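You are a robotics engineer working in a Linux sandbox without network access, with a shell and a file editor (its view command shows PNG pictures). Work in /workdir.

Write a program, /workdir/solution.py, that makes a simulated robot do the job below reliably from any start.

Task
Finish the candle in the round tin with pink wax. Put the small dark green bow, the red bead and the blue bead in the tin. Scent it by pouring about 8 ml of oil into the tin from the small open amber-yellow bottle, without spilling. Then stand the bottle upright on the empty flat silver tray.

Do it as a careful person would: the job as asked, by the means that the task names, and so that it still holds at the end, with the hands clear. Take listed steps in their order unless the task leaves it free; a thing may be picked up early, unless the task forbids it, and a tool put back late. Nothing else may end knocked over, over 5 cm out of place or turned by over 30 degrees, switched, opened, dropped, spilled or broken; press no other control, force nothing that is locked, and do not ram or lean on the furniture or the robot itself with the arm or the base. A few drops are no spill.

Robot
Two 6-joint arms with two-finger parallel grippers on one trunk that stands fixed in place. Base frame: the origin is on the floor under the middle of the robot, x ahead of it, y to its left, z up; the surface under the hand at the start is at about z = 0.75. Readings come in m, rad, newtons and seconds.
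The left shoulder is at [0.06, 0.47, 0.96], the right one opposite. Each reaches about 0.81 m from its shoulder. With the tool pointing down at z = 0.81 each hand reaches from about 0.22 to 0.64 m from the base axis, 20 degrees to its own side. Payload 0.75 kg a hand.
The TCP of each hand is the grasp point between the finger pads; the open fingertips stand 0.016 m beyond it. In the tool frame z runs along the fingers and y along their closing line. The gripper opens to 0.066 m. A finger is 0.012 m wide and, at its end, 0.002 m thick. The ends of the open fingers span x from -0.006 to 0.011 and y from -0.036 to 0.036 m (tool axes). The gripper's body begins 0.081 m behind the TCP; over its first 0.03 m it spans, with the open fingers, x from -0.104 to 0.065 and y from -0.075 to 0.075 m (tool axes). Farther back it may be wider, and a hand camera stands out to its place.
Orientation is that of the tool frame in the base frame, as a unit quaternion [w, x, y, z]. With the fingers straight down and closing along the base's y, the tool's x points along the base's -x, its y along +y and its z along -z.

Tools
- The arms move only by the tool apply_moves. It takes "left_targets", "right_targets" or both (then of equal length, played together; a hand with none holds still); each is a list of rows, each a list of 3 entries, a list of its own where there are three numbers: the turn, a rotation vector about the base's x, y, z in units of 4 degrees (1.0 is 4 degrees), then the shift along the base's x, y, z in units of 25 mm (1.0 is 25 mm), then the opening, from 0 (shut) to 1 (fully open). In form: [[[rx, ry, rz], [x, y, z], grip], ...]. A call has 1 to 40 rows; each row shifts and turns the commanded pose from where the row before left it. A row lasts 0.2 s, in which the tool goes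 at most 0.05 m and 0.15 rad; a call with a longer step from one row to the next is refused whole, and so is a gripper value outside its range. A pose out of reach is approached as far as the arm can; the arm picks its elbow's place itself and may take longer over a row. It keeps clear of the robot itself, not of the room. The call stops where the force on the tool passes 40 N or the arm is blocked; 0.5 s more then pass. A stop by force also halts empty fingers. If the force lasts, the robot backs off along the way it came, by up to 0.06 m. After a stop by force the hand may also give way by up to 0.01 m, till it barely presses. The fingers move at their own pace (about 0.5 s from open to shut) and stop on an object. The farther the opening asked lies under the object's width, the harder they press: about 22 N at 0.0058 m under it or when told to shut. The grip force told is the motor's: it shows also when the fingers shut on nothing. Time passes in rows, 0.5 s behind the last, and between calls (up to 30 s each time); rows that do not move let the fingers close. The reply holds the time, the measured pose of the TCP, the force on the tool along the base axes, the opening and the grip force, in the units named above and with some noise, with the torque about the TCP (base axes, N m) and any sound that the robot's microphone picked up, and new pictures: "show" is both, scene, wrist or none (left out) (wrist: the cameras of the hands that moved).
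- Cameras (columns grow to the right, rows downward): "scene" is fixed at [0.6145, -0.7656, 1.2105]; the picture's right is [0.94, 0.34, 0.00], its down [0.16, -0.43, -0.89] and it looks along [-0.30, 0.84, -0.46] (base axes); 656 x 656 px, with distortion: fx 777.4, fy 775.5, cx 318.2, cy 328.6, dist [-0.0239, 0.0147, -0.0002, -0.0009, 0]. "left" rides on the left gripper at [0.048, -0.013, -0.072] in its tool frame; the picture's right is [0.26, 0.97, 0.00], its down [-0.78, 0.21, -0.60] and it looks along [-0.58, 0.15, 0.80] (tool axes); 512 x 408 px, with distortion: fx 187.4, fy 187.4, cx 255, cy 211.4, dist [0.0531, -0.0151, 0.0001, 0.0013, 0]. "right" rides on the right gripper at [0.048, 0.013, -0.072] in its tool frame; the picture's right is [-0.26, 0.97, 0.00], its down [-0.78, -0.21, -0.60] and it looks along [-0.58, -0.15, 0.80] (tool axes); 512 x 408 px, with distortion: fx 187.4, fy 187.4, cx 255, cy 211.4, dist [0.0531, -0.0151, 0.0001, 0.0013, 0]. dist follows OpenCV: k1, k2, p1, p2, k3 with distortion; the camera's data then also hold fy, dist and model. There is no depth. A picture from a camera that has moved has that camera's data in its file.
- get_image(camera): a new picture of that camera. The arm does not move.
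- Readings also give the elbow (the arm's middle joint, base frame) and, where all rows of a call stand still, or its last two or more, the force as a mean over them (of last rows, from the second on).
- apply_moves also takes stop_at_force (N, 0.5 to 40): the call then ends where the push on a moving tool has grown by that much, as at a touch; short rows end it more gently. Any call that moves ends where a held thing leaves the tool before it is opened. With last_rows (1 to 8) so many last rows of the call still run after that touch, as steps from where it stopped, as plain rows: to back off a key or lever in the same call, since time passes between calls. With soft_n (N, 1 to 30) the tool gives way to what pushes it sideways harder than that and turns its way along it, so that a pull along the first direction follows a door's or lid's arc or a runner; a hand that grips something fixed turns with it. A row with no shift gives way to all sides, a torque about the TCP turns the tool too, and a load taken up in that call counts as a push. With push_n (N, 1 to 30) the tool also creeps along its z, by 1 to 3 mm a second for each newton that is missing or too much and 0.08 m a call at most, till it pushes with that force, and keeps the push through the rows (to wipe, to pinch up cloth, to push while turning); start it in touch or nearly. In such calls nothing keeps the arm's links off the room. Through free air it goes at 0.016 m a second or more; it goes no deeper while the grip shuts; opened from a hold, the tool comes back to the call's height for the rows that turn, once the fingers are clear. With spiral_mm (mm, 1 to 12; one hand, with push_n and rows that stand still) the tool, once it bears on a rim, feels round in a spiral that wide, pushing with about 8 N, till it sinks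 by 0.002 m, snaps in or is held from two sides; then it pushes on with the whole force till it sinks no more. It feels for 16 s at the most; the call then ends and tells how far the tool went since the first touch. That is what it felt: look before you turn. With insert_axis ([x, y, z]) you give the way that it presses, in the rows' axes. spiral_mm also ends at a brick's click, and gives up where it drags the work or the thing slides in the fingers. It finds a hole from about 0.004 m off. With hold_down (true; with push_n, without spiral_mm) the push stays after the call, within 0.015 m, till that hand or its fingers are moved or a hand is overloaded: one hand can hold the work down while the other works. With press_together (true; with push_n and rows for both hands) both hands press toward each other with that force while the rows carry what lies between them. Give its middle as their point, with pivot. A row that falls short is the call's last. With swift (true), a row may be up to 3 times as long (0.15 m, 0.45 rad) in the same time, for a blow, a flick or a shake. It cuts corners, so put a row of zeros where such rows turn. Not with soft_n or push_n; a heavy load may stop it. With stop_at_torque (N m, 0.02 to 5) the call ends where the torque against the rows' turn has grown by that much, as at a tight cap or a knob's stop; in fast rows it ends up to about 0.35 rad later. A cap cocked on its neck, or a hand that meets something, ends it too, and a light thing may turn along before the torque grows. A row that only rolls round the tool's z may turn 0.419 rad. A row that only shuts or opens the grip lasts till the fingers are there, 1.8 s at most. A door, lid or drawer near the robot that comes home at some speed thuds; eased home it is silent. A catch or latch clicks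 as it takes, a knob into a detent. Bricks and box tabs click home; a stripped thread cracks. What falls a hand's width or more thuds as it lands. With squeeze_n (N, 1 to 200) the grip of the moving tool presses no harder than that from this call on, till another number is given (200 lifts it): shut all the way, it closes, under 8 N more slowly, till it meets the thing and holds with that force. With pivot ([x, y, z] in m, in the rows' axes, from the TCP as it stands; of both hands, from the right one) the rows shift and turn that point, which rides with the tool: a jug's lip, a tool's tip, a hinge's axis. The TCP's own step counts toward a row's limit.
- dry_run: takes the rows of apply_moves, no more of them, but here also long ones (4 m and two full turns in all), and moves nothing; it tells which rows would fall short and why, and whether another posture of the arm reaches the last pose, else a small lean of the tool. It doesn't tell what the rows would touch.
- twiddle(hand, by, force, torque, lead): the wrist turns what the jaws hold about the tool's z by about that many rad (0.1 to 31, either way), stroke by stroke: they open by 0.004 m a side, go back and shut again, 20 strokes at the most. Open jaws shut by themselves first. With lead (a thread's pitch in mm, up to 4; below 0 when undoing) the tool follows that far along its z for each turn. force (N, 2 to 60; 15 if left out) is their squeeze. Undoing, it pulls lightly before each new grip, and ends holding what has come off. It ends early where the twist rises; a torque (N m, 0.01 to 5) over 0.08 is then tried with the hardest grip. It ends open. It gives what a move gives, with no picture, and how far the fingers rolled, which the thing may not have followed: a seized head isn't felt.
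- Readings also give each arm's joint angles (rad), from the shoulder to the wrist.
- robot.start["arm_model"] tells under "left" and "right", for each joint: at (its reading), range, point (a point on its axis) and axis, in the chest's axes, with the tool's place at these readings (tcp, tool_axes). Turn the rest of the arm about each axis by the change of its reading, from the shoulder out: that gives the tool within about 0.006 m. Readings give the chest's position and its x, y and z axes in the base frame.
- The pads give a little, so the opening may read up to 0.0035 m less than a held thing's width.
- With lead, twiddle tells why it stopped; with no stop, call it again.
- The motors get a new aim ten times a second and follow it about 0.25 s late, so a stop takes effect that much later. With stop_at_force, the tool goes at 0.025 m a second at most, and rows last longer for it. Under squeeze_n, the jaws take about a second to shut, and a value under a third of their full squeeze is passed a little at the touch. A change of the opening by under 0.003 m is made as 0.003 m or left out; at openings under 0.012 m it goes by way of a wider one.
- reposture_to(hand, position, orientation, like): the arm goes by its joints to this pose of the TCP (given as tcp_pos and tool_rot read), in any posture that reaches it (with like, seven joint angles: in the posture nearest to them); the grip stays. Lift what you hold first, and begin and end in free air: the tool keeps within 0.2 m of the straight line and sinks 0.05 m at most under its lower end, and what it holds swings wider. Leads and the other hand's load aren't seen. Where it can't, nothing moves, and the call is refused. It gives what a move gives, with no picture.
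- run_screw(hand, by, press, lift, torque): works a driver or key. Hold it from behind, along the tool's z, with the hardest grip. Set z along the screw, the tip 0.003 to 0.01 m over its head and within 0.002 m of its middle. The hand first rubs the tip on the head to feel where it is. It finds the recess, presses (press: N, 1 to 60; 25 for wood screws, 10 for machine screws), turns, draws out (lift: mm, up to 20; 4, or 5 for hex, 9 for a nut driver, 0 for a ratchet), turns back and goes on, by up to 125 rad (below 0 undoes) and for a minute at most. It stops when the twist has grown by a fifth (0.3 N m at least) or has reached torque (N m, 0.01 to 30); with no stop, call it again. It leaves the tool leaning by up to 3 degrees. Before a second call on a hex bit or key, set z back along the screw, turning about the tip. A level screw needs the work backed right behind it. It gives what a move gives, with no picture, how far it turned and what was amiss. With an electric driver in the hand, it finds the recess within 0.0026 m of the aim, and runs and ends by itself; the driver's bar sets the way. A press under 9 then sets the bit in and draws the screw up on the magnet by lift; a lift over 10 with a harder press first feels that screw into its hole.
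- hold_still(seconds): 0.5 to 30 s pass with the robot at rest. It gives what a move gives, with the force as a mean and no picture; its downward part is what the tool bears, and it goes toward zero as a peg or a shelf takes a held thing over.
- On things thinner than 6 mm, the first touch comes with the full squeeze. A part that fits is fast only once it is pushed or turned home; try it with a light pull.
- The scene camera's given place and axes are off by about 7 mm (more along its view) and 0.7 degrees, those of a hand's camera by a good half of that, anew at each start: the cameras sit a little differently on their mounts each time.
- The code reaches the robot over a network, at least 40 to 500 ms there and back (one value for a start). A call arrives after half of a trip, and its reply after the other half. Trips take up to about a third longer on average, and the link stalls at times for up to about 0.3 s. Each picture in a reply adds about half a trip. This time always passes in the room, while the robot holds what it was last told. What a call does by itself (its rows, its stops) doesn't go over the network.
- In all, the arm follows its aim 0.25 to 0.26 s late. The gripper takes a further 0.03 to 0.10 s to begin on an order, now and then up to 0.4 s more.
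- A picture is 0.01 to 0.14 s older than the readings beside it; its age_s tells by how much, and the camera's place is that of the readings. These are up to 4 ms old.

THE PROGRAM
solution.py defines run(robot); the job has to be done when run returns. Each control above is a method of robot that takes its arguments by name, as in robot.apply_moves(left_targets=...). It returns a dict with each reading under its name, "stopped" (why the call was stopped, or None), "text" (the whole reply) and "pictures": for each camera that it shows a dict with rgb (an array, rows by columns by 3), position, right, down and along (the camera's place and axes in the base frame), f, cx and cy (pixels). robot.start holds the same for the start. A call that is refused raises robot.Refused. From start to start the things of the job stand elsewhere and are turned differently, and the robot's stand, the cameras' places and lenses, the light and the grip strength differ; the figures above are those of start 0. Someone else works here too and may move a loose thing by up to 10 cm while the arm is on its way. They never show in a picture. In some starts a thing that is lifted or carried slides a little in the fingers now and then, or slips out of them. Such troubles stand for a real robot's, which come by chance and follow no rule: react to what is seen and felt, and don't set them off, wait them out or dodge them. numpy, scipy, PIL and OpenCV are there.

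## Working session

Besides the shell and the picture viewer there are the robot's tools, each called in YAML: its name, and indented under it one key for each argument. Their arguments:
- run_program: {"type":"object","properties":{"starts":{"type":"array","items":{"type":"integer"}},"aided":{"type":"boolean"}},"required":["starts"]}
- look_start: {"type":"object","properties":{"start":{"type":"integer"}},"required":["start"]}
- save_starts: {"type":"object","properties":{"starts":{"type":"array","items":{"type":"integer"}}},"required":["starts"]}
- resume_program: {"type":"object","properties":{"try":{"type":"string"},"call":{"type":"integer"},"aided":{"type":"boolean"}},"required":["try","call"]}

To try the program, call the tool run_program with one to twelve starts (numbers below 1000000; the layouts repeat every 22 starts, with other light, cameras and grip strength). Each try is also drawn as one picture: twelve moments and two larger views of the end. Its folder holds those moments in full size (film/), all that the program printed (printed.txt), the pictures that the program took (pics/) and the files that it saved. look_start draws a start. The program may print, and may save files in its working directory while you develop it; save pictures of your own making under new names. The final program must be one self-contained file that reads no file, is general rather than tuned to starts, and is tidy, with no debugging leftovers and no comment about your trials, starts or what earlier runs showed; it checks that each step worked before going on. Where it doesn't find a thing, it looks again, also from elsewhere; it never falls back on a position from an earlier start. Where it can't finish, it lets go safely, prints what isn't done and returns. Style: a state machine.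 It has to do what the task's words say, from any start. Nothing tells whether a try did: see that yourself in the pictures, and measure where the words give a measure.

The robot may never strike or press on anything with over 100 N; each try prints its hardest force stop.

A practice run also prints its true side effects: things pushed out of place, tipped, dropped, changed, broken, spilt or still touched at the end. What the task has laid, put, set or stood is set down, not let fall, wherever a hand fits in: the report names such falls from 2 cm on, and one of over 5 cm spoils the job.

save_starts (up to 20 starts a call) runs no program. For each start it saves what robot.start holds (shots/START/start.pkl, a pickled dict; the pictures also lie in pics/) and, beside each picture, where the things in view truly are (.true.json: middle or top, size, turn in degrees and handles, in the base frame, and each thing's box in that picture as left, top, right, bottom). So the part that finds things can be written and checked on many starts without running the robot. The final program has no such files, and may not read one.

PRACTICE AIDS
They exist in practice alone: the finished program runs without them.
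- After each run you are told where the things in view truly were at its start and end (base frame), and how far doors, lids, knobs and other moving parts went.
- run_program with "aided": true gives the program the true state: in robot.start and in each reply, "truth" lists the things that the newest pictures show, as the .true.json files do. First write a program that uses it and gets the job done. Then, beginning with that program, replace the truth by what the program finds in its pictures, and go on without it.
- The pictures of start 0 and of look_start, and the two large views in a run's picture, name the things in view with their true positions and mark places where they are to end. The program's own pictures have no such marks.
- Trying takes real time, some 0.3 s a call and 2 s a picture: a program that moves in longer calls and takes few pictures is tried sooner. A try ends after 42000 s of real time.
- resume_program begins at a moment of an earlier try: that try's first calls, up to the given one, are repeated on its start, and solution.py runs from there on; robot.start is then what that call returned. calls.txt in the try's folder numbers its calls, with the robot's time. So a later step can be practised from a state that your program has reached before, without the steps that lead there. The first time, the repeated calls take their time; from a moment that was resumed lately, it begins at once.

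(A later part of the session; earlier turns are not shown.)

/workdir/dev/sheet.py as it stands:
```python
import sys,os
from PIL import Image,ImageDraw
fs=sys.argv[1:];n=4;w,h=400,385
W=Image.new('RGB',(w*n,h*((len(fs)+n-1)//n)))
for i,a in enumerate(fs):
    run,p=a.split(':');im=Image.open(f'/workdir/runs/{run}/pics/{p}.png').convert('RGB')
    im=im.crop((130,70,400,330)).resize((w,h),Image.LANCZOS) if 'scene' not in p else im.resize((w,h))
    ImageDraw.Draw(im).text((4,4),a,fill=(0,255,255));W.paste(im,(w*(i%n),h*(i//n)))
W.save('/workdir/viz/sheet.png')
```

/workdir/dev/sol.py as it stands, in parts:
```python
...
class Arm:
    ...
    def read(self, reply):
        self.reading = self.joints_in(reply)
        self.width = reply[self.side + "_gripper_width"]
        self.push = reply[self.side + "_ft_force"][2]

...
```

```bash
cd /workdir; d=$(find . -maxdepth 3 -type d -name '041_start127'); echo $d; cat $d/printed.txt; ls $d/pics | tr '\n' ' '; echo; tail -n 100 $d/calls.txt | cut -c1-200 | head -60
```

```text
./runs/041_start127
nip: the green bow has moved
drop: the blue bead is not seen in the tin
survey: the blue bead is not seen
survey: the blue bead is not seen
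survey: the blue bead is not seen
survey: the blue bead is not seen
survey: the blue bead is not seen
survey: the blue bead is not seen
survey: the blue bead is not seen
survey: the blue bead is not seen
not done: the blue bead is not in the tin
not done: 0.0 ml of 8 ml of oil are poured
not done: the bottle does not stand on the tray
000_left.json 000_left.png 000_right.json 000_right.png 000_scene.json 000_scene.png 004_left.json 004_left.png 006_left.json 006_left.png 009_left.json 009_left.png 011_left.json 011_left.png 014_left.json 014_left.png 016_left.json 016_left.png 019_left.json 019_left.png 021_left.json 021_left.png 025_right.json 025_right.png 028_right.json 028_right.png 030_right.json 030_right.png 033_right.json 033_right.png 035_right.json 035_right.png 038_right.json 038_right.png 040_right.json 040_right.png 043_right.json 043_right.png 046_right.json 046_right.png 048_right.json 048_right.png 051_scene.json 051_scene.png 052_scene.json 052_scene.png 054_right.json 054_right.png 057_right.json 057_right.png 058_scene.json 058_scene.png 065_left.json 065_left.png 068_left.json 068_left.png 070_left.json 070_left.png 073_left.json 073_left.png 075_left.json 075_left.png 078_left.json 078_left.png 080_left.json 080_left.png 083_left.json 083_left.png 087_right.json 087_right.png 089_right.json 089_right.png 091_right.json 091_right.png 094_right.json 094_right.png 096_right.json 096_right.png 098_right.json 098_right.png 101_right.json 101_right.png 103_right.json 103_right.png 106_right.json 106_right.png 108_right.json 108_right.png 110_scene.json 110_scene.png 111_scene.json 111_scene.png 113_right.json 113_right.png 116_right.json 116_right.png 119_right.json 119_right.png 124_scene.json 124_scene.png 126_right.json 126_right.png 134_right.json 134_right.png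 135_scene.json 135_scene.png 137_right.json 137_right.png 140_right.json 140_right.png 142_right.json 142_right.png 148_scene.json 148_scene.png 150_right.json 150_right.png 163_right.json 163_right.png 164_scene.json 164_scene.png 166_right.json 166_right.png 170_right.json 170_right.png 172_right.json 172_right.png 178_scene.json 178_scene.png 180_right.json 180_right.png 191_right.json 191_right.png 198_left.json 198_left.png 200_left.json 200_left.png 202_left.json 202_left.png 204_left.json 204_left.png 206_left.json 206_left.png 208_left.json 208_left.png 211_left.json 211_left.png 213_left.json 213_left.png 216_right.json 216_right.png 219_right.json 219_right.png 221_right.json 221_right.png 223_right.json 223_right.png 225_right.json 225_right.png 227_right.json 227_right.png 229_right.json 229_right.png 232_right.json 232_right.png 234_right.json 234_right.png 236_right.json 236_right.png 238_scene.json 238_scene.png 242_left.json 242_left.png 244_left.json 244_left.png 246_left.json 246_left.png 249_left.json 249_left.png 251_left.json 251_left.png 253_left.json 253_left.png 255_left.json 255_left.png 257_left.json 257_left.png 261_right.json 261_right.png 263_right.json 263_right.png 265_right.json 265_right.png 267_right.json 267_right.png 269_right.json 269_right.png 271_right.json 271_right.png 274_right.json 274_right.png 276_right.json 276_right.png 278_right.json 278_right.png 280_right.json 280_right.png 282_scene.json 282_scene.png 286_left.json 286_left.png 288_left.json 288_left.png 290_left.json 290_left.png 292_left.json 292_left.png 294_left.json 294_left.png 297_left.json 297_left.png 299_left.json 299_left.png 301_left.json 301_left.png 304_right.json 304_right.png 306_right.json 306_right.png 309_right.json 309_right.png 311_right.json 311_right.png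 313_right.json 313_right.png 315_right.json 315_right.png 317_right.json 317_right.png 319_right.json 319_right.png 321_right.json 321_right.png 323_right.json 323_right.png 326_scene.json 326_scene.png 330_left.json 330_left.png 332_left.json 332_left.png 334_left.json 334_left.png 336_left.json 336_left.png 338_left.json 338_left.png 340_left.json 340_left.png 343_left.json 343_left.png 345_left.json 345_left.png 348_right.json 348_right.png 350_right.json 350_right.png 352_right.json 352_right.png 354_right.json 354_right.png 356_right.json 356_right.png 359_right.json 359_right.png 361_right.json 361_right.png 363_right.json 363_right.png 365_right.json 365_right.png 367_right.json 367_right.png 369_scene.json 369_scene.png 373_left.json 373_left.png 375_left.json 375_left.png 377_left.json 377_left.png 379_left.json 379_left.png 381_left.json 381_left.png 383_left.json 383_left.png 386_left.json 386_left.png 388_left.json 388_left.png 391_right.json 391_right.png 393_right.json 393_right.png 395_right.json 395_right.png 397_right.json 397_right.png 399_right.json 399_right.png 401_right.json 401_right.png 403_right.json 403_right.png 406_right.json 406_right.png 408_right.json 408_right.png 410_right.json 410_right.png 412_scene.json 412_scene.png 416_left.json 416_left.png 418_left.json 418_left.png 420_left.json 420_left.png 422_left.json 422_left.png 424_left.json 424_left.png 426_left.json 426_left.png 428_left.json 428_left.png 431_left.json 431_left.png 434_right.json 434_right.png 436_right.json 436_right.png 438_right.json 438_right.png 440_right.json 440_right.png 442_right.json 442_right.png 444_right.json 444_right.png 446_right.json 446_right.png 448_right.json 448_right.png 451_right.json 451_right.png 453_right.json 453_right.png 455_scene.json 455_scene.png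 459_left.json 459_left.png 461_left.json 461_left.png 463_left.json 463_left.png 465_left.json 465_left.png 467_left.json 467_left.png 469_left.json 469_left.png 471_left.json 471_left.png 473_left.json 473_left.png 477_right.json 477_right.png 479_right.json 479_right.png 481_right.json 481_right.png 483_right.json 483_right.png 485_right.json 485_right.png 487_right.json 487_right.png 489_right.json 489_right.png 491_right.json 491_right.png 493_right.json 493_right.png 495_right.json 495_right.png 497_scene.json 497_scene.png 501_left.json 501_left.png 503_left.json 503_left.png 505_left.json 505_left.png 507_left.json 507_left.png 509_left.json 509_left.png 511_left.json 511_left.png 513_left.json 513_left.png 515_left.json 515_left.png 519_right.json 519_right.png 521_right.json 521_right.png 523_right.json 523_right.png 525_right.json 525_right.png 527_right.json 527_right.png 529_right.json 529_right.png 531_right.json 531_right.png 533_right.json 533_right.png 535_right.json 535_right.png 537_right.json 537_right.png 539_scene.json 539_scene.png 
397 746.8 s apply_moves
398 746.9 s get_image
399 750.0 s apply_moves
400 750.1 s get_image
401 753.9 s apply_moves
402 754.0 s get_image
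403 756.1 s apply_moves
404 756.2 s get_image
405 761.3 s apply_moves
406 761.5 s get_image
407 766.5 s apply_moves
408 766.6 s get_image
409 769.7 s apply_moves
410 769.8 s get_image
411 774.9 s apply_moves
412 775.0 s get_image
413 780.6 s apply_moves
414 783.0 s apply_moves
415 787.3 s apply_moves
416 787.4 s get_image
417 789.0 s apply_moves
418 789.2 s get_image
419 792.3 s apply_moves
420 792.4 s get_image
421 794.6 s apply_moves
422 794.8 s get_image
423 797.6 s apply_moves
424 797.8 s get_image
425 801.0 s apply_moves
426 801.2 s get_image
427 807.0 s apply_moves
428 807.1 s get_image
429 811.8 s apply_moves
430 812.0 s get_image
431 817.9 s apply_moves
432 822.4 s apply_moves
433 822.5 s get_image
434 825.2 s apply_moves
435 825.3 s get_image
436 827.8 s apply_moves
437 827.9 s get_image
438 830.6 s apply_moves
439 830.7 s get_image
440 833.6 s apply_moves
441 833.7 s get_image
442 837.6 s apply_moves
443 837.7 s get_image
444 839.8 s apply_moves
445 839.9 s get_image
446 845.0 s apply_moves
447 845.1 s get_image
448 850.2 s apply_moves
449 850.3 s get_image
450 853.4 s apply_moves
451 853.5 s get_image
452 858.6 s apply_moves
453 858.7 s get_image
454 864.0 s apply_moves
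455 866.4 s apply_moves
456 870.6 s apply_moves
```

```bash
cd /workdir; python3 dev/sheet.py 041_start127:163_right 041_start127:166_right 041_start127:170_right 041_start127:172_right 041_start127:180_right 041_start127:191_right 041_start127:178_scene 041_start127:238_scene; sed -n '175,197p' runs/041_start127/calls.txt; ls runs/041_start127 runs/041_start127/film
```

```text
175 293.3 s apply_moves
176 293.4 s get_image
177 296.3 s apply_moves
178 296.4 s get_image
179 299.7 s apply_moves
180 299.8 s get_image
181 305.7 s apply_moves
182 305.8 s get_image
183 310.5 s apply_moves
184 310.6 s get_image
185 316.5 s apply_moves
186 320.9 s apply_moves
187 321.0 s get_image
188 323.7 s apply_moves
189 323.9 s get_image
190 326.3 s apply_moves
191 326.4 s get_image
192 329.1 s apply_moves
193 329.2 s get_image
194 332.4 s apply_moves
195 332.5 s get_image
196 336.1 s apply_moves
197 336.2 s get_image
runs/041_start127:
calls.txt
film
film.png
pics
printed.txt
solution.py

runs/041_start127/film:
00_0s.png
01_56s.png
02_90s.png
03_147s.png
04_209s.png
05_255s.png
06_400s.png
07_524s.png
08_608s.png
09_728s.png
10_818s.png
11_950s.png
```

View /workdir/viz/sheet.png

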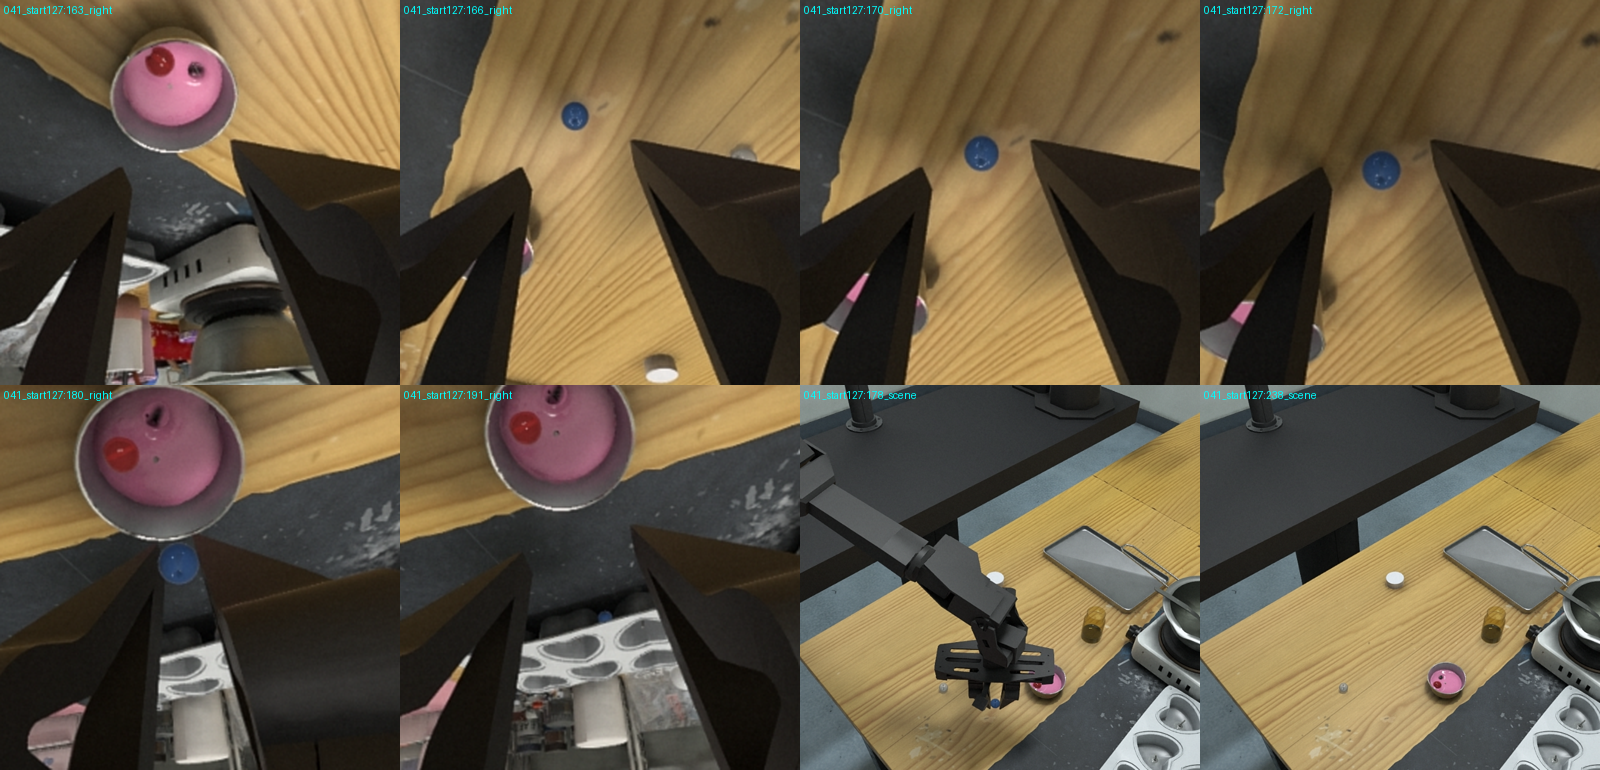

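```bash
cd /workdir; cat src/j_job.py
```

```text
# ---------------------------------------------------------------------------------------------
# The job

DOSE, DOSE_SLACK, MOST_OIL = 8.0, 0.8, 30.0
CLEAR_LEVEL, FAINT_LEVEL = 0.65, 0.48       # the match of the oil's outline that one gauging needs, or two that agree
MOST_STEPS, MOST_TROUBLES, MOST_DRAUGHTS, MOST_LOOKS = 200, 10, 16, 5

# Poses for looking over the bench from above all that stands on it: x, y, and heading and lean in degrees.
LOOKOUTS = {
    "right": ((0.4, -0.4, -90, 0), (0.45, -0.3, -30, 0), (0.55, -0.2, 0, 30), (0.45, -0.15, -30, 0), (0.35, -0.05, -30, 30),
              (0.3, -0.05, 30, 0), (0.45, -0.15, 30, 0), (0.3, -0.2, 30, 30), (0.4, -0.3, 60, 30), (0.4, -0.2, 110, 20)),
    "left": ((0.48, 0.25, 30, 0), (0.45, 0.15, 30, 0), (0.45, 0.15, -30, 0), (0.5, 0.1, -30, 30), (0.3, 0.1, 0, 0),
             (0.3, -0.1, -60, 30), (0.3, 0.05, -90, 45), (0.35, 0.05, -120, 0)),
}
LOOKOUT_LEVEL = TABLE + 0.205


class Job:
    """The state machine. Each state is a method that returns the next; any Trouble leads to `recover`."""

    def __init__(self, robot):
        self.robot, self.room = robot, Room()
        self.arms = [Arm(robot, "right"), Arm(robot, "left")]
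        self.gains = {camera: white_balance(picture["rgb"]) for camera, picture in robot.start["pictures"].items()}
        self.scene_errors, self.calibrated = np.zeros(6), False
        self.bare = None                    # places on the bench with nothing around them
        self.arm = self.arms[0]             # the one at work
        self.target = None                  # the thing that it works on
        self.taking = None                  # the plan for taking that
        self.holding, self.hold = False, PLAIN_HOLD
        self.full = self.left = None        # the oil in the bottle at first and now
        self.tilted = None                  # the tool's axes in a draught that hasn't been gauged yet
        self.tilt_error = 0.0               # how much more tilt the oil needs than reckoned
        self.bow_let_in = None              # where in the tin the bow went, which can sink out of sight
        self.on_tray = False
        self.troubles = self.troubles_at_lift = self.draughts = 0

    def run(self):
        state, steps = self.survey, 0
        while state:
            steps += 1
            if steps == MOST_STEPS:
                state = self.give_up
            try:
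                note("==", state.__name__, self.target, self.arm.side)
                state = state()
            except (Trouble, self.robot.Refused) as trouble:
                print(f"{state.__name__}: {trouble}")
                note("TROUBLE", trouble)
                self.troubles += 1
                state = None if state == self.give_up else self.recover if self.troubles < MOST_TROUBLES else self.give_up
        for name in TRINKETS:
            if name not in self.room.in_tin:
                print(f"not done: the {name} is not in the tin")
        print(f"{'not done: ' * self.needs_oil}{self.poured:.1f} ml of {DOSE:.0f} ml of oil are poured")
        if not self.on_tray:
            print("not done: the bottle does not stand on the tray")

    @property
    def poured(self):
        return 0.0 if self.full is None else self.full - self.left

    @property
    def needs_oil(self):
        return bool(self.poured < DOSE - DOSE_SLACK)

    # ----- Looking

    def look(self, arm=None):
        camera = arm.side if arm else "scene"
        picture = self.robot.get_image(camera=camera)["pictures"][camera]
        view = View(picture, self.gains[camera], arm.errors if arm else self.scene_errors, arm)
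        for place, axes, width in [] if arm else [(*other.pose, other.width) for other in self.arms]:
            finger = FINGER_SHELL + [0, width / 2, 0]
            for part in (HAND_SHELL, finger, finger * [1, -1, 1]):
                view.hide(view.project(place + part @ axes.T))
        return view

    def locate(self, name, views, tolerance=0.0):
        """Look for a thing near its last place, or anywhere if it has none; note a change over `tolerance`."""
        known = self.room.places.get(name)
        near, within = (BENCH_MIDDLE, BENCH_REACH) if known is None else (known, 0.125)
        place, heading = None, 0.0
        if name == TRAY:
            place, heading, match = find_tray(views)
            found = match > 0.5
        elif name in ROUND:
            place, match = find_round(name, views, near, within)
            stayed = known is not None and length(place - known) < 0.006
            found = match > (0.28 if stayed else 0.42 if views[0].arm else 0.68)     # from afar, hands pass for things
        else:
            seen = find_small(name, views, near, within)
            found = seen is not None
            if found:
                place, heading = seen.place, seen.heading
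        note("  see" if found else "  NOT SEEN", name, views[0].arm.side if views[0].arm else "scene", place is not None and place[:2] * 1e3, "moved", known is not None and place is not None and (place - near)[:2] * 1e3, round(float(match if name in (TRAY, *ROUND) else seen.strength if seen else 0), 2))
        if found and (known is None or length((place - known)[:2]) > tolerance):
            self.room.places[name], self.room.headings[name] = np.r_[place[:2], TABLE], heading
        return found

    def shift_of(self, name, tolerance=0.0):
        """Find a thing again with the hand's camera, else with the scene camera; returns how far it has moved."""
        before = self.room.places[name]
        if not (self.locate(name, [self.look(self.arm)], tolerance) or self.locate(name, [self.look()], 0.008)):
            raise Trouble(f"the {name} is not seen")
        return length(self.room.places[name] - before)

    def watch(self):
        """Notice from the scene camera whether anything has been moved."""
        view = self.look()
        for name in (BOTTLE, TIN, TRAY, *TRINKETS):
            if name in self.room.places:
                self.locate(name, [view], 0.02 if name == TRAY else 0.012)

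    def look_into_tin(self, view, names):
        for name in names:
            place = find_in_wax(name, view, self.room.places[TIN])
            if place is not None:
                self.room.in_tin[name] = place - self.room.places[TIN]

    def check_hold(self):
        least, most = (0.024, 0.038) if self.target == BOTTLE else (0.003, 0.023)
        self.holding = least < self.arm.width < most
        if not self.holding:
            raise Trouble(f"the {self.target} is not in the hand")

    def refit_hold(self):
        """See how the bottle sits in the fingers now; returns the picture."""
        self.check_hold()
        view = self.look(self.arm)
        hold, match = find_hold(view)
        note("  hold", tool_axes(0, BOTTLE_LEAN) @ (hold.foot + BOTTLE_GRIP * hold.axis) * 1e3, np.degrees(tool_axes(0, BOTTLE_LEAN) @ hold.axis)[:2], round(match, 2), self.arm.width)
        if match < 0.33:
            raise Trouble("the bottle is not seen in the hand")
        self.hold = hold
        return view

    def gauge_oil(self):
        """Let the oil come to rest and see how much is left, if need be over bare bench."""
        left, poured_with = math.inf, self.hold
        for again in (False, True):
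            if again:
                self.carry_aside(self.arm)
            self.arm.wait(2.4)
            views, before = [self.refit_hold(), self.look(self.arm)], left
            left, match = oil_volume(views, self.hold, MOST_OIL if self.full is None else self.left + 1.5)
            note("  OIL", round(left, 2), round(match, 2), "expected")
            clear = match > (FAINT_LEVEL if abs(left - before) < 0.4 else CLEAR_LEVEL)
            if clear:
                break
        if self.tilted is None:
            if match < 0.3:
                raise Trouble("the level of the oil is not seen")
            self.full = left
        elif clear:
            self.tilt_error = min(self.hold.tilt(self.tilted) - tilt_keeping(left), self.tilt_error + 0.02)
        else:       # a shallow puddle has no clear outline, so go by the tilt
            tilt = max(hold.tilt(self.tilted) for hold in (poured_with, self.hold))
            left = min(self.left, kept_at(tilt - self.tilt_error))
        self.left, self.tilted = left, None

    # ----- Moving

    def travel(self, place, axes):
        """Go to a pose by a way that is clear of everything."""
        arm, with_bottle = self.arm, self.holding and self.target == BOTTLE
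        shell = self.hold.shell() if with_bottle else hand_shell(max(arm.opening, arm.width))
        path = self.room.route(arm, arm.posture_at(place, axes), shell, 0.02 if self.holding else 0.2,
                               self.hold.axis if with_bottle else None)
        arm.follow(path, 0.1 if self.holding else 0.15)
        note("  travel", len(path), (arm.pose[0] - place) * 1e3, arm.posture, "top", arm.forward(path)[0][:, 2].max().round(3))

    def reach(self, place, axes, within=0.0015):
        """Move straight to a pose near by and close in on it."""
        if length(place - self.arm.pose[0]) > 0.008:
            self.arm.slide(place, axes)
        left = self.arm.settle(place, axes, within)
        note("  reach", (self.arm.pose[0] - place) * 1e3)
        if left > 0.008:
            raise Trouble(f"the {self.arm.side} hand does not get to its place")

    def withdraw(self):
        place, axes = self.arm.pose
        self.arm.slide(place + withdrawal(self.target, axes), axes)

    def park(self):
        place = np.array([0.3, -0.45 * self.arm.mirror, 1.0])
        if length(self.arm.pose[0] - place) > 0.03:
            self.travel(place, tool_axes(0, 0))

    def use(self, arm):
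        if arm is not self.arm:
            self.park()
            self.arm = arm

    def close_hand(self):
        self.arm.grip(0, squeeze_n=25 if self.target == BOTTLE else 15)
        note("  closed", self.arm.width)
        self.check_hold()
        del self.room.places[self.target]
        self.troubles_at_lift = self.troubles
        place, axes = self.arm.pose
        for lift in self.taking.lifts:
            self.arm.slide(place + lift, axes)
        self.check_hold()

    def open_hand(self, opening=None):
        self.holding = False
        self.arm.grip(opening or (FULL_OPENING if self.target == BOTTLE else TRINKET_OPENING))

    def set_down(self, plan):
        """Lower the load from over its place till it stands, let go and draw back."""
        self.reach(plan.place + 0.008 * UP, plan.axes, 0.003)
        self.arm.touch(plan.place, plan.axes)
        note("  down", (self.arm.pose[0] - plan.place) * 1e3)
        self.check_hold()
        place, axes = self.arm.pose
        self.room.places[self.target] = np.r_[(place + axes @ (self.hold.foot if self.target == BOTTLE else NIP))[:2], TABLE]
        self.open_hand()
        self.withdraw()

    def carry_aside(self, taker):
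        """Carry the load over bare bench where the arm `taker` could take it; returns the plan to set it down."""
        anchors = [self.arm.pose[0]] if taker is self.arm else [self.arm.shoulder, taker.shoulder]
        spots = self.bare[np.argsort(length(self.bare[:, None] - anchors).max(1))[:40]]
        taking = np.array([plan_take(self.room, taker, self.target, spot).score for spot in spots])
        plan = plan_set(self.room, self.arm, self.target, self.hold, spots, taking)
        if not plan:
            raise Trouble(f"there is no place to put the {self.target} down")
        self.travel(plan.place + CARRY, plan.axes)
        return plan

    # ----- States

    def survey(self):
        """Look over the whole bench with all cameras."""
        views = []
        self.use(self.arms[0])
        for arm in self.arms[::-1]:
            self.use(arm)
            arm.opening = FULL_OPENING
            for x, y, heading, lean in LOOKOUTS[arm.side]:
                self.travel(np.array([x, y, LOOKOUT_LEVEL]), tool_axes(math.radians(heading), math.radians(lean)))
                views.append(self.look(arm))
        self.park()
        views.append(self.look())
        if not self.calibrated:
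            calibrate(self.arms, views)
            self.calibrated = True
            note("  errors", *[a.errors * 1e3 for a in self.arms], self.scene_errors * 1e3)
        room = self.room
        room.places = {}
        room.places[POT], room.headings[POT], match = find_pot(views)
        note("  pot", room.places[POT], np.degrees(room.headings[POT]), match)
        if match < 0.5:
            del room.places[POT]
        missing = [name for name in (TIN, BOTTLE, TRAY) if not self.locate(name, views)]
        if missing:
            raise Trouble("not seen: " + ", ".join(missing))
        for name in (CAP, PALE_BEAD, *TRINKETS):
            if name in room.in_tin or self.locate(name, views) and length(room.places[name] - room.places[TIN]) > TIN_RADIUS:
                continue
            room.places.pop(name, None)
            if name in TRINKETS:
                above = [view for view in views[:-1] if view.shows(room.places[TIN])]
                self.look_into_tin(min(above or views, key=lambda view: length((view.place - room.places[TIN])[:2])), [name])
                if name == BOW and name not in room.in_tin and self.bow_let_in is not None:
                    print(f"the {name} was let into the wax and is seen nowhere else: it is taken to have sunk")
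                    room.in_tin[name] = self.bow_let_in
                if name not in room.in_tin:
                    raise Trouble(f"the {name} is not seen")
        grid = chart(TABLE)
        wood = cv2.blur(1.0 * (overhead(views, woodiness, grid) > 0.4), (19, 19))
        self.bare = grid[::8, ::8][wood[::8, ::8] > 0.93]
        return self.choose

    def choose(self):
        """Decide what to take next, and with which arm: best with one that can do all that follows."""
        room = self.room
        waiting = [name for name in TRINKETS if name not in room.in_tin] + [BOTTLE] * (self.needs_oil or not self.on_tray)
        if not waiting:
            return self.park
        self.target = name = waiting[0]
        self.watch()

        def worth(arm):
            if name == BOTTLE:
                onward = [plan_pour(room, arm, PLAIN_HOLD, math.pi / 2)] * self.needs_oil + [plan_stand(room, arm, PLAIN_HOLD)]
            else:
                onward = [plan_drop(room, arm, name)]
            taking = plan_take(room, arm, name, room.places[name])
            note("  worth", arm.side, np.array([plan.score for plan in [taking, *onward]]))
            return taking.score + sum(max(plan.score, floor) for plan, floor in zip(onward, (-3, -0.5)))

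        self.use(max(self.arms, key=worth))
        return self.approach

    def approach(self):
        """Bring the open hand near the target and see whether it is still there."""
        name = self.target
        for _ in range(MOST_LOOKS):
            plan = plan_take(self.room, self.arm, name, self.room.places[name])
            if not plan:
                raise Trouble(f"the {name} is out of reach")
            self.taking, self.arm.opening = plan, FULL_OPENING if name == BOTTLE else TRINKET_OPENING
            self.travel(plan.place + withdrawal(name, plan.axes), plan.axes)
            if self.shift_of(name) < (0.02 if name == BOTTLE else 0.012):
                return self.grasp if name == BOTTLE else self.nip
        raise Trouble(f"the {name} does not stay in place")

    def nip(self):
        """Pick a trinket off the bench."""
        name, axes = self.target, self.taking.axes
        short = NIP_SHORT * unit(axes[:, 0] * [1, 1, 0])
        for height in (0.022, 0.008):
            self.reach(nipping(self.room.places[name] + short, axes) + height * UP, axes)
            if self.shift_of(name) > 0.008:
                raise Trouble(f"the {name} has moved")
        place = nipping(self.room.places[name] + short, axes)
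        self.reach(place + 0.008 * UP, axes)
        height = self.arm.touch(place, axes)
        note("  touched", (height - place[2]) * 1e3, (self.arm.pose[0] - place) * 1e3)
        self.arm.settle(np.r_[place[:2], height], axes, 0.002, 3)
        note("  down", (self.arm.pose[0] - place) * 1e3, self.arm.push)
        self.close_hand()
        return self.deliver

    def grasp(self):
        """Take the bottle by its sides and lift it."""
        axes, foot = self.taking.axes, self.room.places[BOTTLE]
        for back in (0.035, 0.0):
            self.reach(foot - axes @ PLAIN_HOLD.foot - back * axes[:, 2], axes)
            view = self.look(self.arm)
            hold, match = fit_hold(view, Hold((foot - view.tool[0]) @ view.tool[1], view.tool[1][2]),
                                   np.array([0.005, 0.004, 0.003, 0.02, 0.02]))
            note("  fit", (view.from_tool(hold.foot) - foot) * 1e3, round(match, 2))
            if match < 0.33:
                raise Trouble("the bottle is not between the fingers")
            foot = view.from_tool(hold.foot)
        self.reach(foot - axes @ PLAIN_HOLD.foot, axes)
        self.hold, self.on_tray = PLAIN_HOLD, False
        self.close_hand()
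        self.refit_hold()
        return self.deliver

    def deliver(self):
        """See that the way is as it was, and go on with what the load is for."""
        self.watch()
        return self.drop if self.target != BOTTLE else self.pour if self.needs_oil else self.stand

    def drop(self):
        """Carry the trinket to the tin, put it in and see that it lies there, or the bow at least nowhere else."""
        room, name = self.room, self.target
        for _ in range(MOST_LOOKS):
            plan, tin = plan_drop(room, self.arm, name), room.places[TIN]
            if not plan:
                return self.hand_over
            if name == BOW:
                self.bow_let_in = plan.place + plan.axes @ NIP - tin
            self.travel(plan.place + 0.02 * UP, plan.axes)
            self.check_hold()
            if self.shift_of(TIN) < 0.008:
                break
        else:
            raise Trouble("the tin does not stay in place")
        place = plan.place + room.places[TIN] - tin
        self.reach(place + 0.02 * UP, plan.axes, 0.002)
        self.reach(place, plan.axes, 0.002)
        self.check_hold()
        self.open_hand(self.arm.width + 0.006)
        self.arm.slide(place + 0.045 * UP, plan.axes)
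        self.open_hand()
        self.look_into_tin(self.look(self.arm), [name, *room.in_tin])
        if name in room.in_tin:
            return self.choose
        if name == BOW:
            return self.survey
        raise Trouble(f"the {name} is not seen in the tin")

    def pour(self):
        """Pour one draught and see what is left; the more is still to pour, the shorter the draught aims."""
        arm = self.arm
        if self.full is None or self.tilted is not None:
            self.gauge_oil()
        if not self.needs_oil or self.draughts >= MOST_DRAUGHTS:
            return self.stand
        rest = min(DOSE - self.poured, DOSE)
        keep = self.left - rest * (1 - 0.5 * (rest / DOSE) ** 2)
        tilt = min(tilt_keeping(keep) + self.tilt_error, math.radians(104))
        for _ in range(MOST_LOOKS):
            if self.hold.slipping:
                return self.regrip
            plan = plan_pour(self.room, arm, self.hold, tilt)
            if not plan:
                return self.hand_over
            if length(plan.place - arm.pose[0]) > 0.012 or length(turn_of(plan.axes @ arm.pose[1].T)) > 0.1:
                self.travel(plan.place, plan.axes)
                self.refit_hold()
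            elif self.shift_of(TIN, 0.005) == 0:
                break
        else:
            raise Trouble("the tin does not stay in place")
        self.reach(plan.place, plan.axes, 0.003)
        self.draughts += 1
        rolled = self.hold.roll_for(min(tilt, tilt_keeping(self.left)) - 0.2)
        arm.roll(plan.way * rolled, 0.6)
        place, axes = arm.pose
        more = self.hold.roll_for(tilt) - self.hold.roll_for(self.hold.tilt(axes))
        miss = (place + self.hold.lip(axes @ rot(2, plan.way * more))[0] - self.room.places[TIN])[:2]
        note("  half", (place - plan.place) * 1e3, "miss", miss * 1e3)
        if length(miss) > 0.013:
            raise Trouble("the lip is not over the tin")
        self.tilted = axes @ rot(2, plan.way * more)
        arm.roll(plan.way * more, 0.2)
        arm.wait(2)
        self.tilted = arm.pose[1]
        note("  POUR", np.degrees([tilt, self.hold.tilt(self.tilted), self.tilt_error]), "from", round(self.left, 2), "keep", round(keep, 2), "lip", (arm.pose[0] + self.hold.lip(arm.pose[1])[0] - self.room.places[TIN]) * 1e3)
        arm.roll(-plan.way * (rolled + more), 0.5)
        note("  back", (arm.pose[0] - plan.place) * 1e3)
        return self.pour

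    def stand(self):
        """Stand the bottle on the tray."""
        for _ in range(MOST_LOOKS):
            plan, tray = plan_stand(self.room, self.arm, self.hold), self.room.places[TRAY]
            if not plan:
                return self.hand_over
            self.travel(plan.place + CARRY, plan.axes)
            foot = self.hold.foot
            self.locate(TRAY, [self.refit_hold(), self.look()], 0.015)
            if self.room.places[TRAY] is tray and length(self.hold.foot - foot) < 0.003:
                self.set_down(plan)
                return self.inspect
        raise Trouble("the tray does not stay in place")

    def hand_over(self):
        """Leave the load to the other arm."""
        self.set_down(self.carry_aside(self.arms[self.arm is self.arms[0]]))
        return self.choose

    def regrip(self):
        """Put the bottle down, to take it anew."""
        self.set_down(self.carry_aside(self.arm))
        return self.choose

    def inspect(self):
        """See that the bottle stands on the tray."""
        room = self.room
        views = [self.look(self.arm)]
        self.park()
        views += [self.look(self.arm), self.look()]
        foot, match = find_round(BOTTLE, views, room.places[BOTTLE], 0.05, TRAY_FLOOR)
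        self.locate(TRAY, views[1:], 0.015)
        note("  final", foot * 1e3, match)
        if match < 0.35 or (np.abs((foot - room.places[TRAY]) @ rot(2, room.headings[TRAY]))[:2] > TRAY_HALF - BOTTLE_RADIUS).any():
            raise Trouble("the bottle is not seen standing on the tray")
        self.on_tray = True
        return self.choose if self.draughts < MOST_DRAUGHTS else None

    def make_safe(self):
        """Have the bottle upright and a load clear of the bench; open and draw back an empty hand."""
        arm = self.arm
        arm.wait(0.6)
        if self.holding and self.target == BOTTLE:
            up = arm.pose[1][2]
            arm.roll(math.atan2(-up[1], -up[0]), 0.5)
        self.holding = self.holding and arm.width > 0.003
        if not self.holding:
            self.open_hand()
        place, axes = arm.pose
        low = place[2] < TABLE + (0.07 if self.holding and self.target == BOTTLE else 0.04 if self.holding else 0.1)
        away = place + (0.03 * UP if self.holding else withdrawal(self.target, axes))
        if low and not np.isnan(arm.inverse(away, axes, RESERVE)).any():
            arm.slide(away, axes)

    def recover(self):
        self.make_safe()
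        self.room.whim = 0.15 * level(self.room.random.uniform(0, 2 * math.pi))
        if not self.holding:
            return self.survey
        return self.deliver if self.troubles < self.troubles_at_lift + 2 else self.regrip

    def give_up(self):
        """Let go safely and get out of the way."""
        self.make_safe()
        if self.holding:
            self.set_down(self.carry_aside(self.arm))
        self.park()


def run(robot):
    Job(robot).run()
```

```bash
cd /workdir; python3 - <<'E'
from PIL import Image
import json
W=Image.new('RGB',(1536,612))
for i,p in enumerate(['180_right','191_right']):
    im=Image.open(f'runs/041_start127/pics/{p}.png').convert('RGB').resize((768,612),Image.LANCZOS);W.paste(im,(768*i,0))
    print(open(f'runs/041_start127/pics/{p}.json').read())
W.save('viz/a127.png')
E
sed -n '150,176p' runs/041_start127/calls.txt; for s in 128 129 130 131 133 134 138; do echo "== $s"; cat runs/041_start$s/printed.txt; ls runs/041_start$s/pics | grep png | tr '\n' ' ' | sed 's/.png//g' | cut -c330-1200; echo; done
```

```text
{"position": [0.525, -0.1776, 0.8652], "right": [0.2078, 0.9772, 0.0427], "down": [0.5312, -0.1494, 0.8339], "along": [0.8214, -0.1506, -0.5502], "f": 187.4, "cx": 255.0, "cy": 211.4, "fy": 187.4, "dist": [0.0531, -0.0151, 0.0001, 0.0013, 0], "model": "radial", "age_s": 0.037}
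{"position": [0.5248, -0.1779, 0.8877], "right": [0.213, 0.9761, 0.0437], "down": [0.5391, -0.1547, 0.8279], "along": [0.8148, -0.1527, -0.5592], "f": 187.4, "cx": 255.0, "cy": 211.4, "fy": 187.4, "dist": [0.0531, -0.0151, 0.0001, 0.0013, 0], "model": "radial", "age_s": 0.049}
150 253.2 s apply_moves
151 254.7 s apply_moves
152 254.8 s get_image
153 261.8 s apply_moves
154 261.9 s get_image
155 262.8 s apply_moves
156 263.6 s apply_moves
157 264.5 s apply_moves
158 265.5 s apply_moves
159 266.4 s apply_moves
160 267.4 s apply_moves
161 269.0 s apply_moves
162 270.4 s apply_moves
163 272.1 s apply_moves
164 272.2 s get_image
165 273.5 s apply_moves
166 274.9 s apply_moves
167 276.7 s apply_moves
168 281.7 s apply_moves
169 285.9 s apply_moves
170 286.1 s get_image
171 287.8 s apply_moves
172 287.9 s get_image
173 290.9 s apply_moves
174 291.1 s get_image
175 293.3 s apply_moves
176 293.4 s get_image
== 128
7.7 ml of 8 ml of oil are poured
e 101_right 110_right 111_scene 113_right 118_right 121_right 126_scene 128_right 139_right 140_scene 142_right 144_right 151_right 158_right 159_scene 161_right 162_right 164_right 165_right 166_right 176_right 177_right 178_right 186_right 187_right 188_right 195_right 196_right 205_scene 210_left 213_left 215_left 222_left 223_scene 225_left 226_scene 233_left 236_left 237_scene 

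== 129
8.1 ml of 8 ml of oil are poured
e 099_right 109_right 110_scene 112_right 116_right 120_right 128_scene 130_right 141_right 142_scene 144_right 147_right 154_right 157_right 158_scene 160_right 161_right 163_right 164_right 165_right 173_right 174_right 175_right 185_right 186_right 187_right 196_right 197_right 206_scene 212_left 214_left 220_left 225_left 226_scene 228_left 229_scene 235_left 237_left 238_scene 

== 130
7.9 ml of 8 ml of oil are poured
e 094_right 106_right 107_scene 109_right 111_right 113_right 125_scene 127_right 135_right 136_scene 140_left 143_left 145_left 153_left 154_scene 156_left 157_left 159_left 160_left 170_left 171_left 172_left 182_left 183_left 184_left 193_left 195_left 197_left 198_scene 204_left 207_left 208_scene 

== 131
7.6 ml of 8 ml of oil are poured
_left 101_left 104_left 108_right 110_right 112_right 114_right 117_right 119_right 121_right 124_right 126_right 128_right 131_scene 132_scene 134_right 136_right 141_right 151_scene 153_right 161_right 162_scene 164_right 169_right 174_right 183_scene 185_right 192_right 193_scene 195_right 198_right 201_right 207_scene 209_right 223_right 224_scene 226_right 231_right 234_right 237_right 238_scene 240_right 241_right 243_right 244_right 252_right 253_right 254_right 255_right 263_right 264_right 265_right 272_right 273_right 276_right 277_scene 284_right 287_right 288_scene 

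== 133
8.2 ml of 8 ml of oil are poured
e 104_right 110_right 111_scene 113_right 116_right 119_right 125_scene 127_right 138_right 139_scene 144_left 148_left 151_left 158_left 159_scene 161_left 162_left 164_left 165_left 176_left 177_left 179_left 180_left 190_left 191_left 192_left 202_left 203_left 204_left 214_left 215_left 219_left 220_left 222_left 223_scene 230_left 232_left 233_scene 

== 134
7.4 ml of 8 ml of oil are poured
e 096_right 110_right 111_scene 113_right 120_right 123_right 129_scene 131_right 139_right 140_scene 142_right 149_right 154_right 157_right 159_scene 161_right 162_right 164_right 165_right 166_right 175_right 176_right 177_right 186_right 187_right 188_right 196_right 197_right 199_right 200_scene 206_right 210_right 211_scene 

== 138
7.7 ml of 8 ml of oil are poured
e 092_right 103_right 104_scene 106_right 108_right 110_right 117_scene 119_right 129_right 130_scene 135_left 141_left 144_left 152_left 153_scene 155_left 156_left 158_left 159_left 167_left 168_left 169_left 176_left 177_left 178_left 179_left 190_left 191_left 194_left 195_scene 202_left 205_left 206_scene 
```

View /workdir/viz/a127.png

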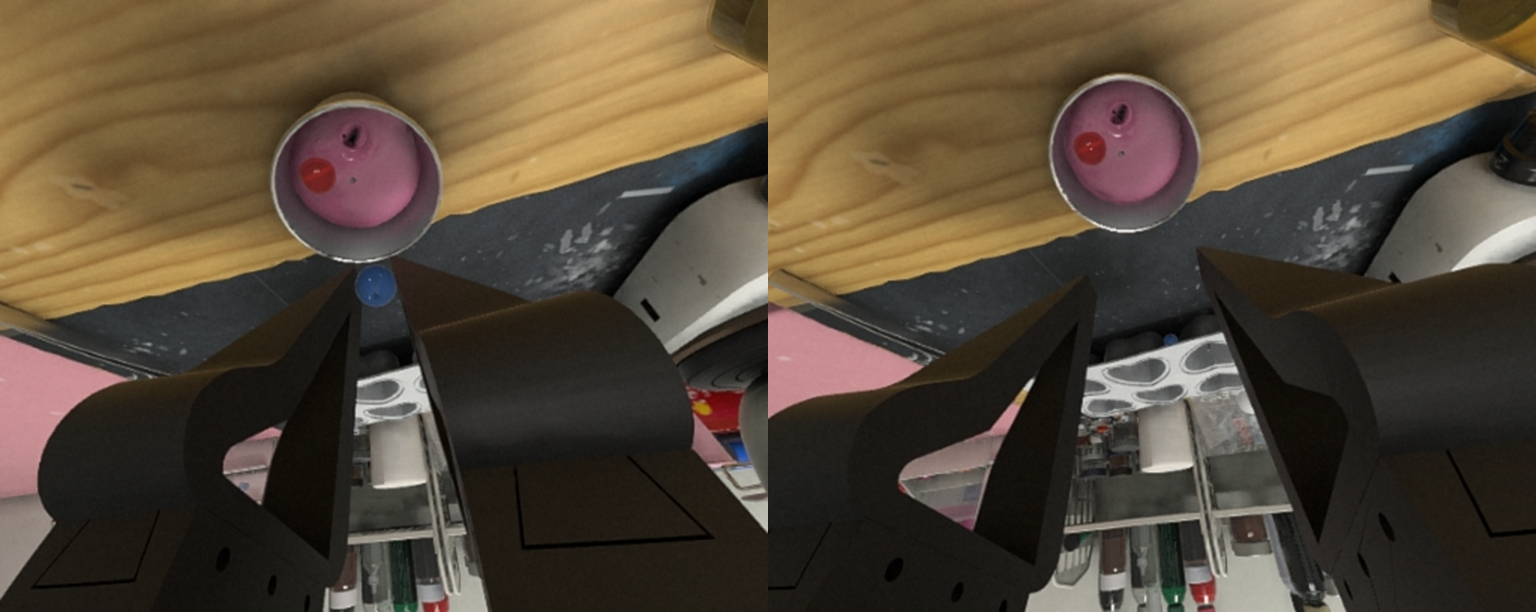

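```bash
cd /workdir; cmp solution.py dev/cand_041.py && echo same; python3 dev/sheet.py 041_start128:139_right 041_start129:141_right 041_start130:135_right 041_start131:223_right 041_start133:138_right 041_start134:139_right 041_start138:129_right 041_start131:083_right 041_start131:161_right 041_start131:192_right 041_start131:153_right 041_start131:288_scene
```

```text
same
```

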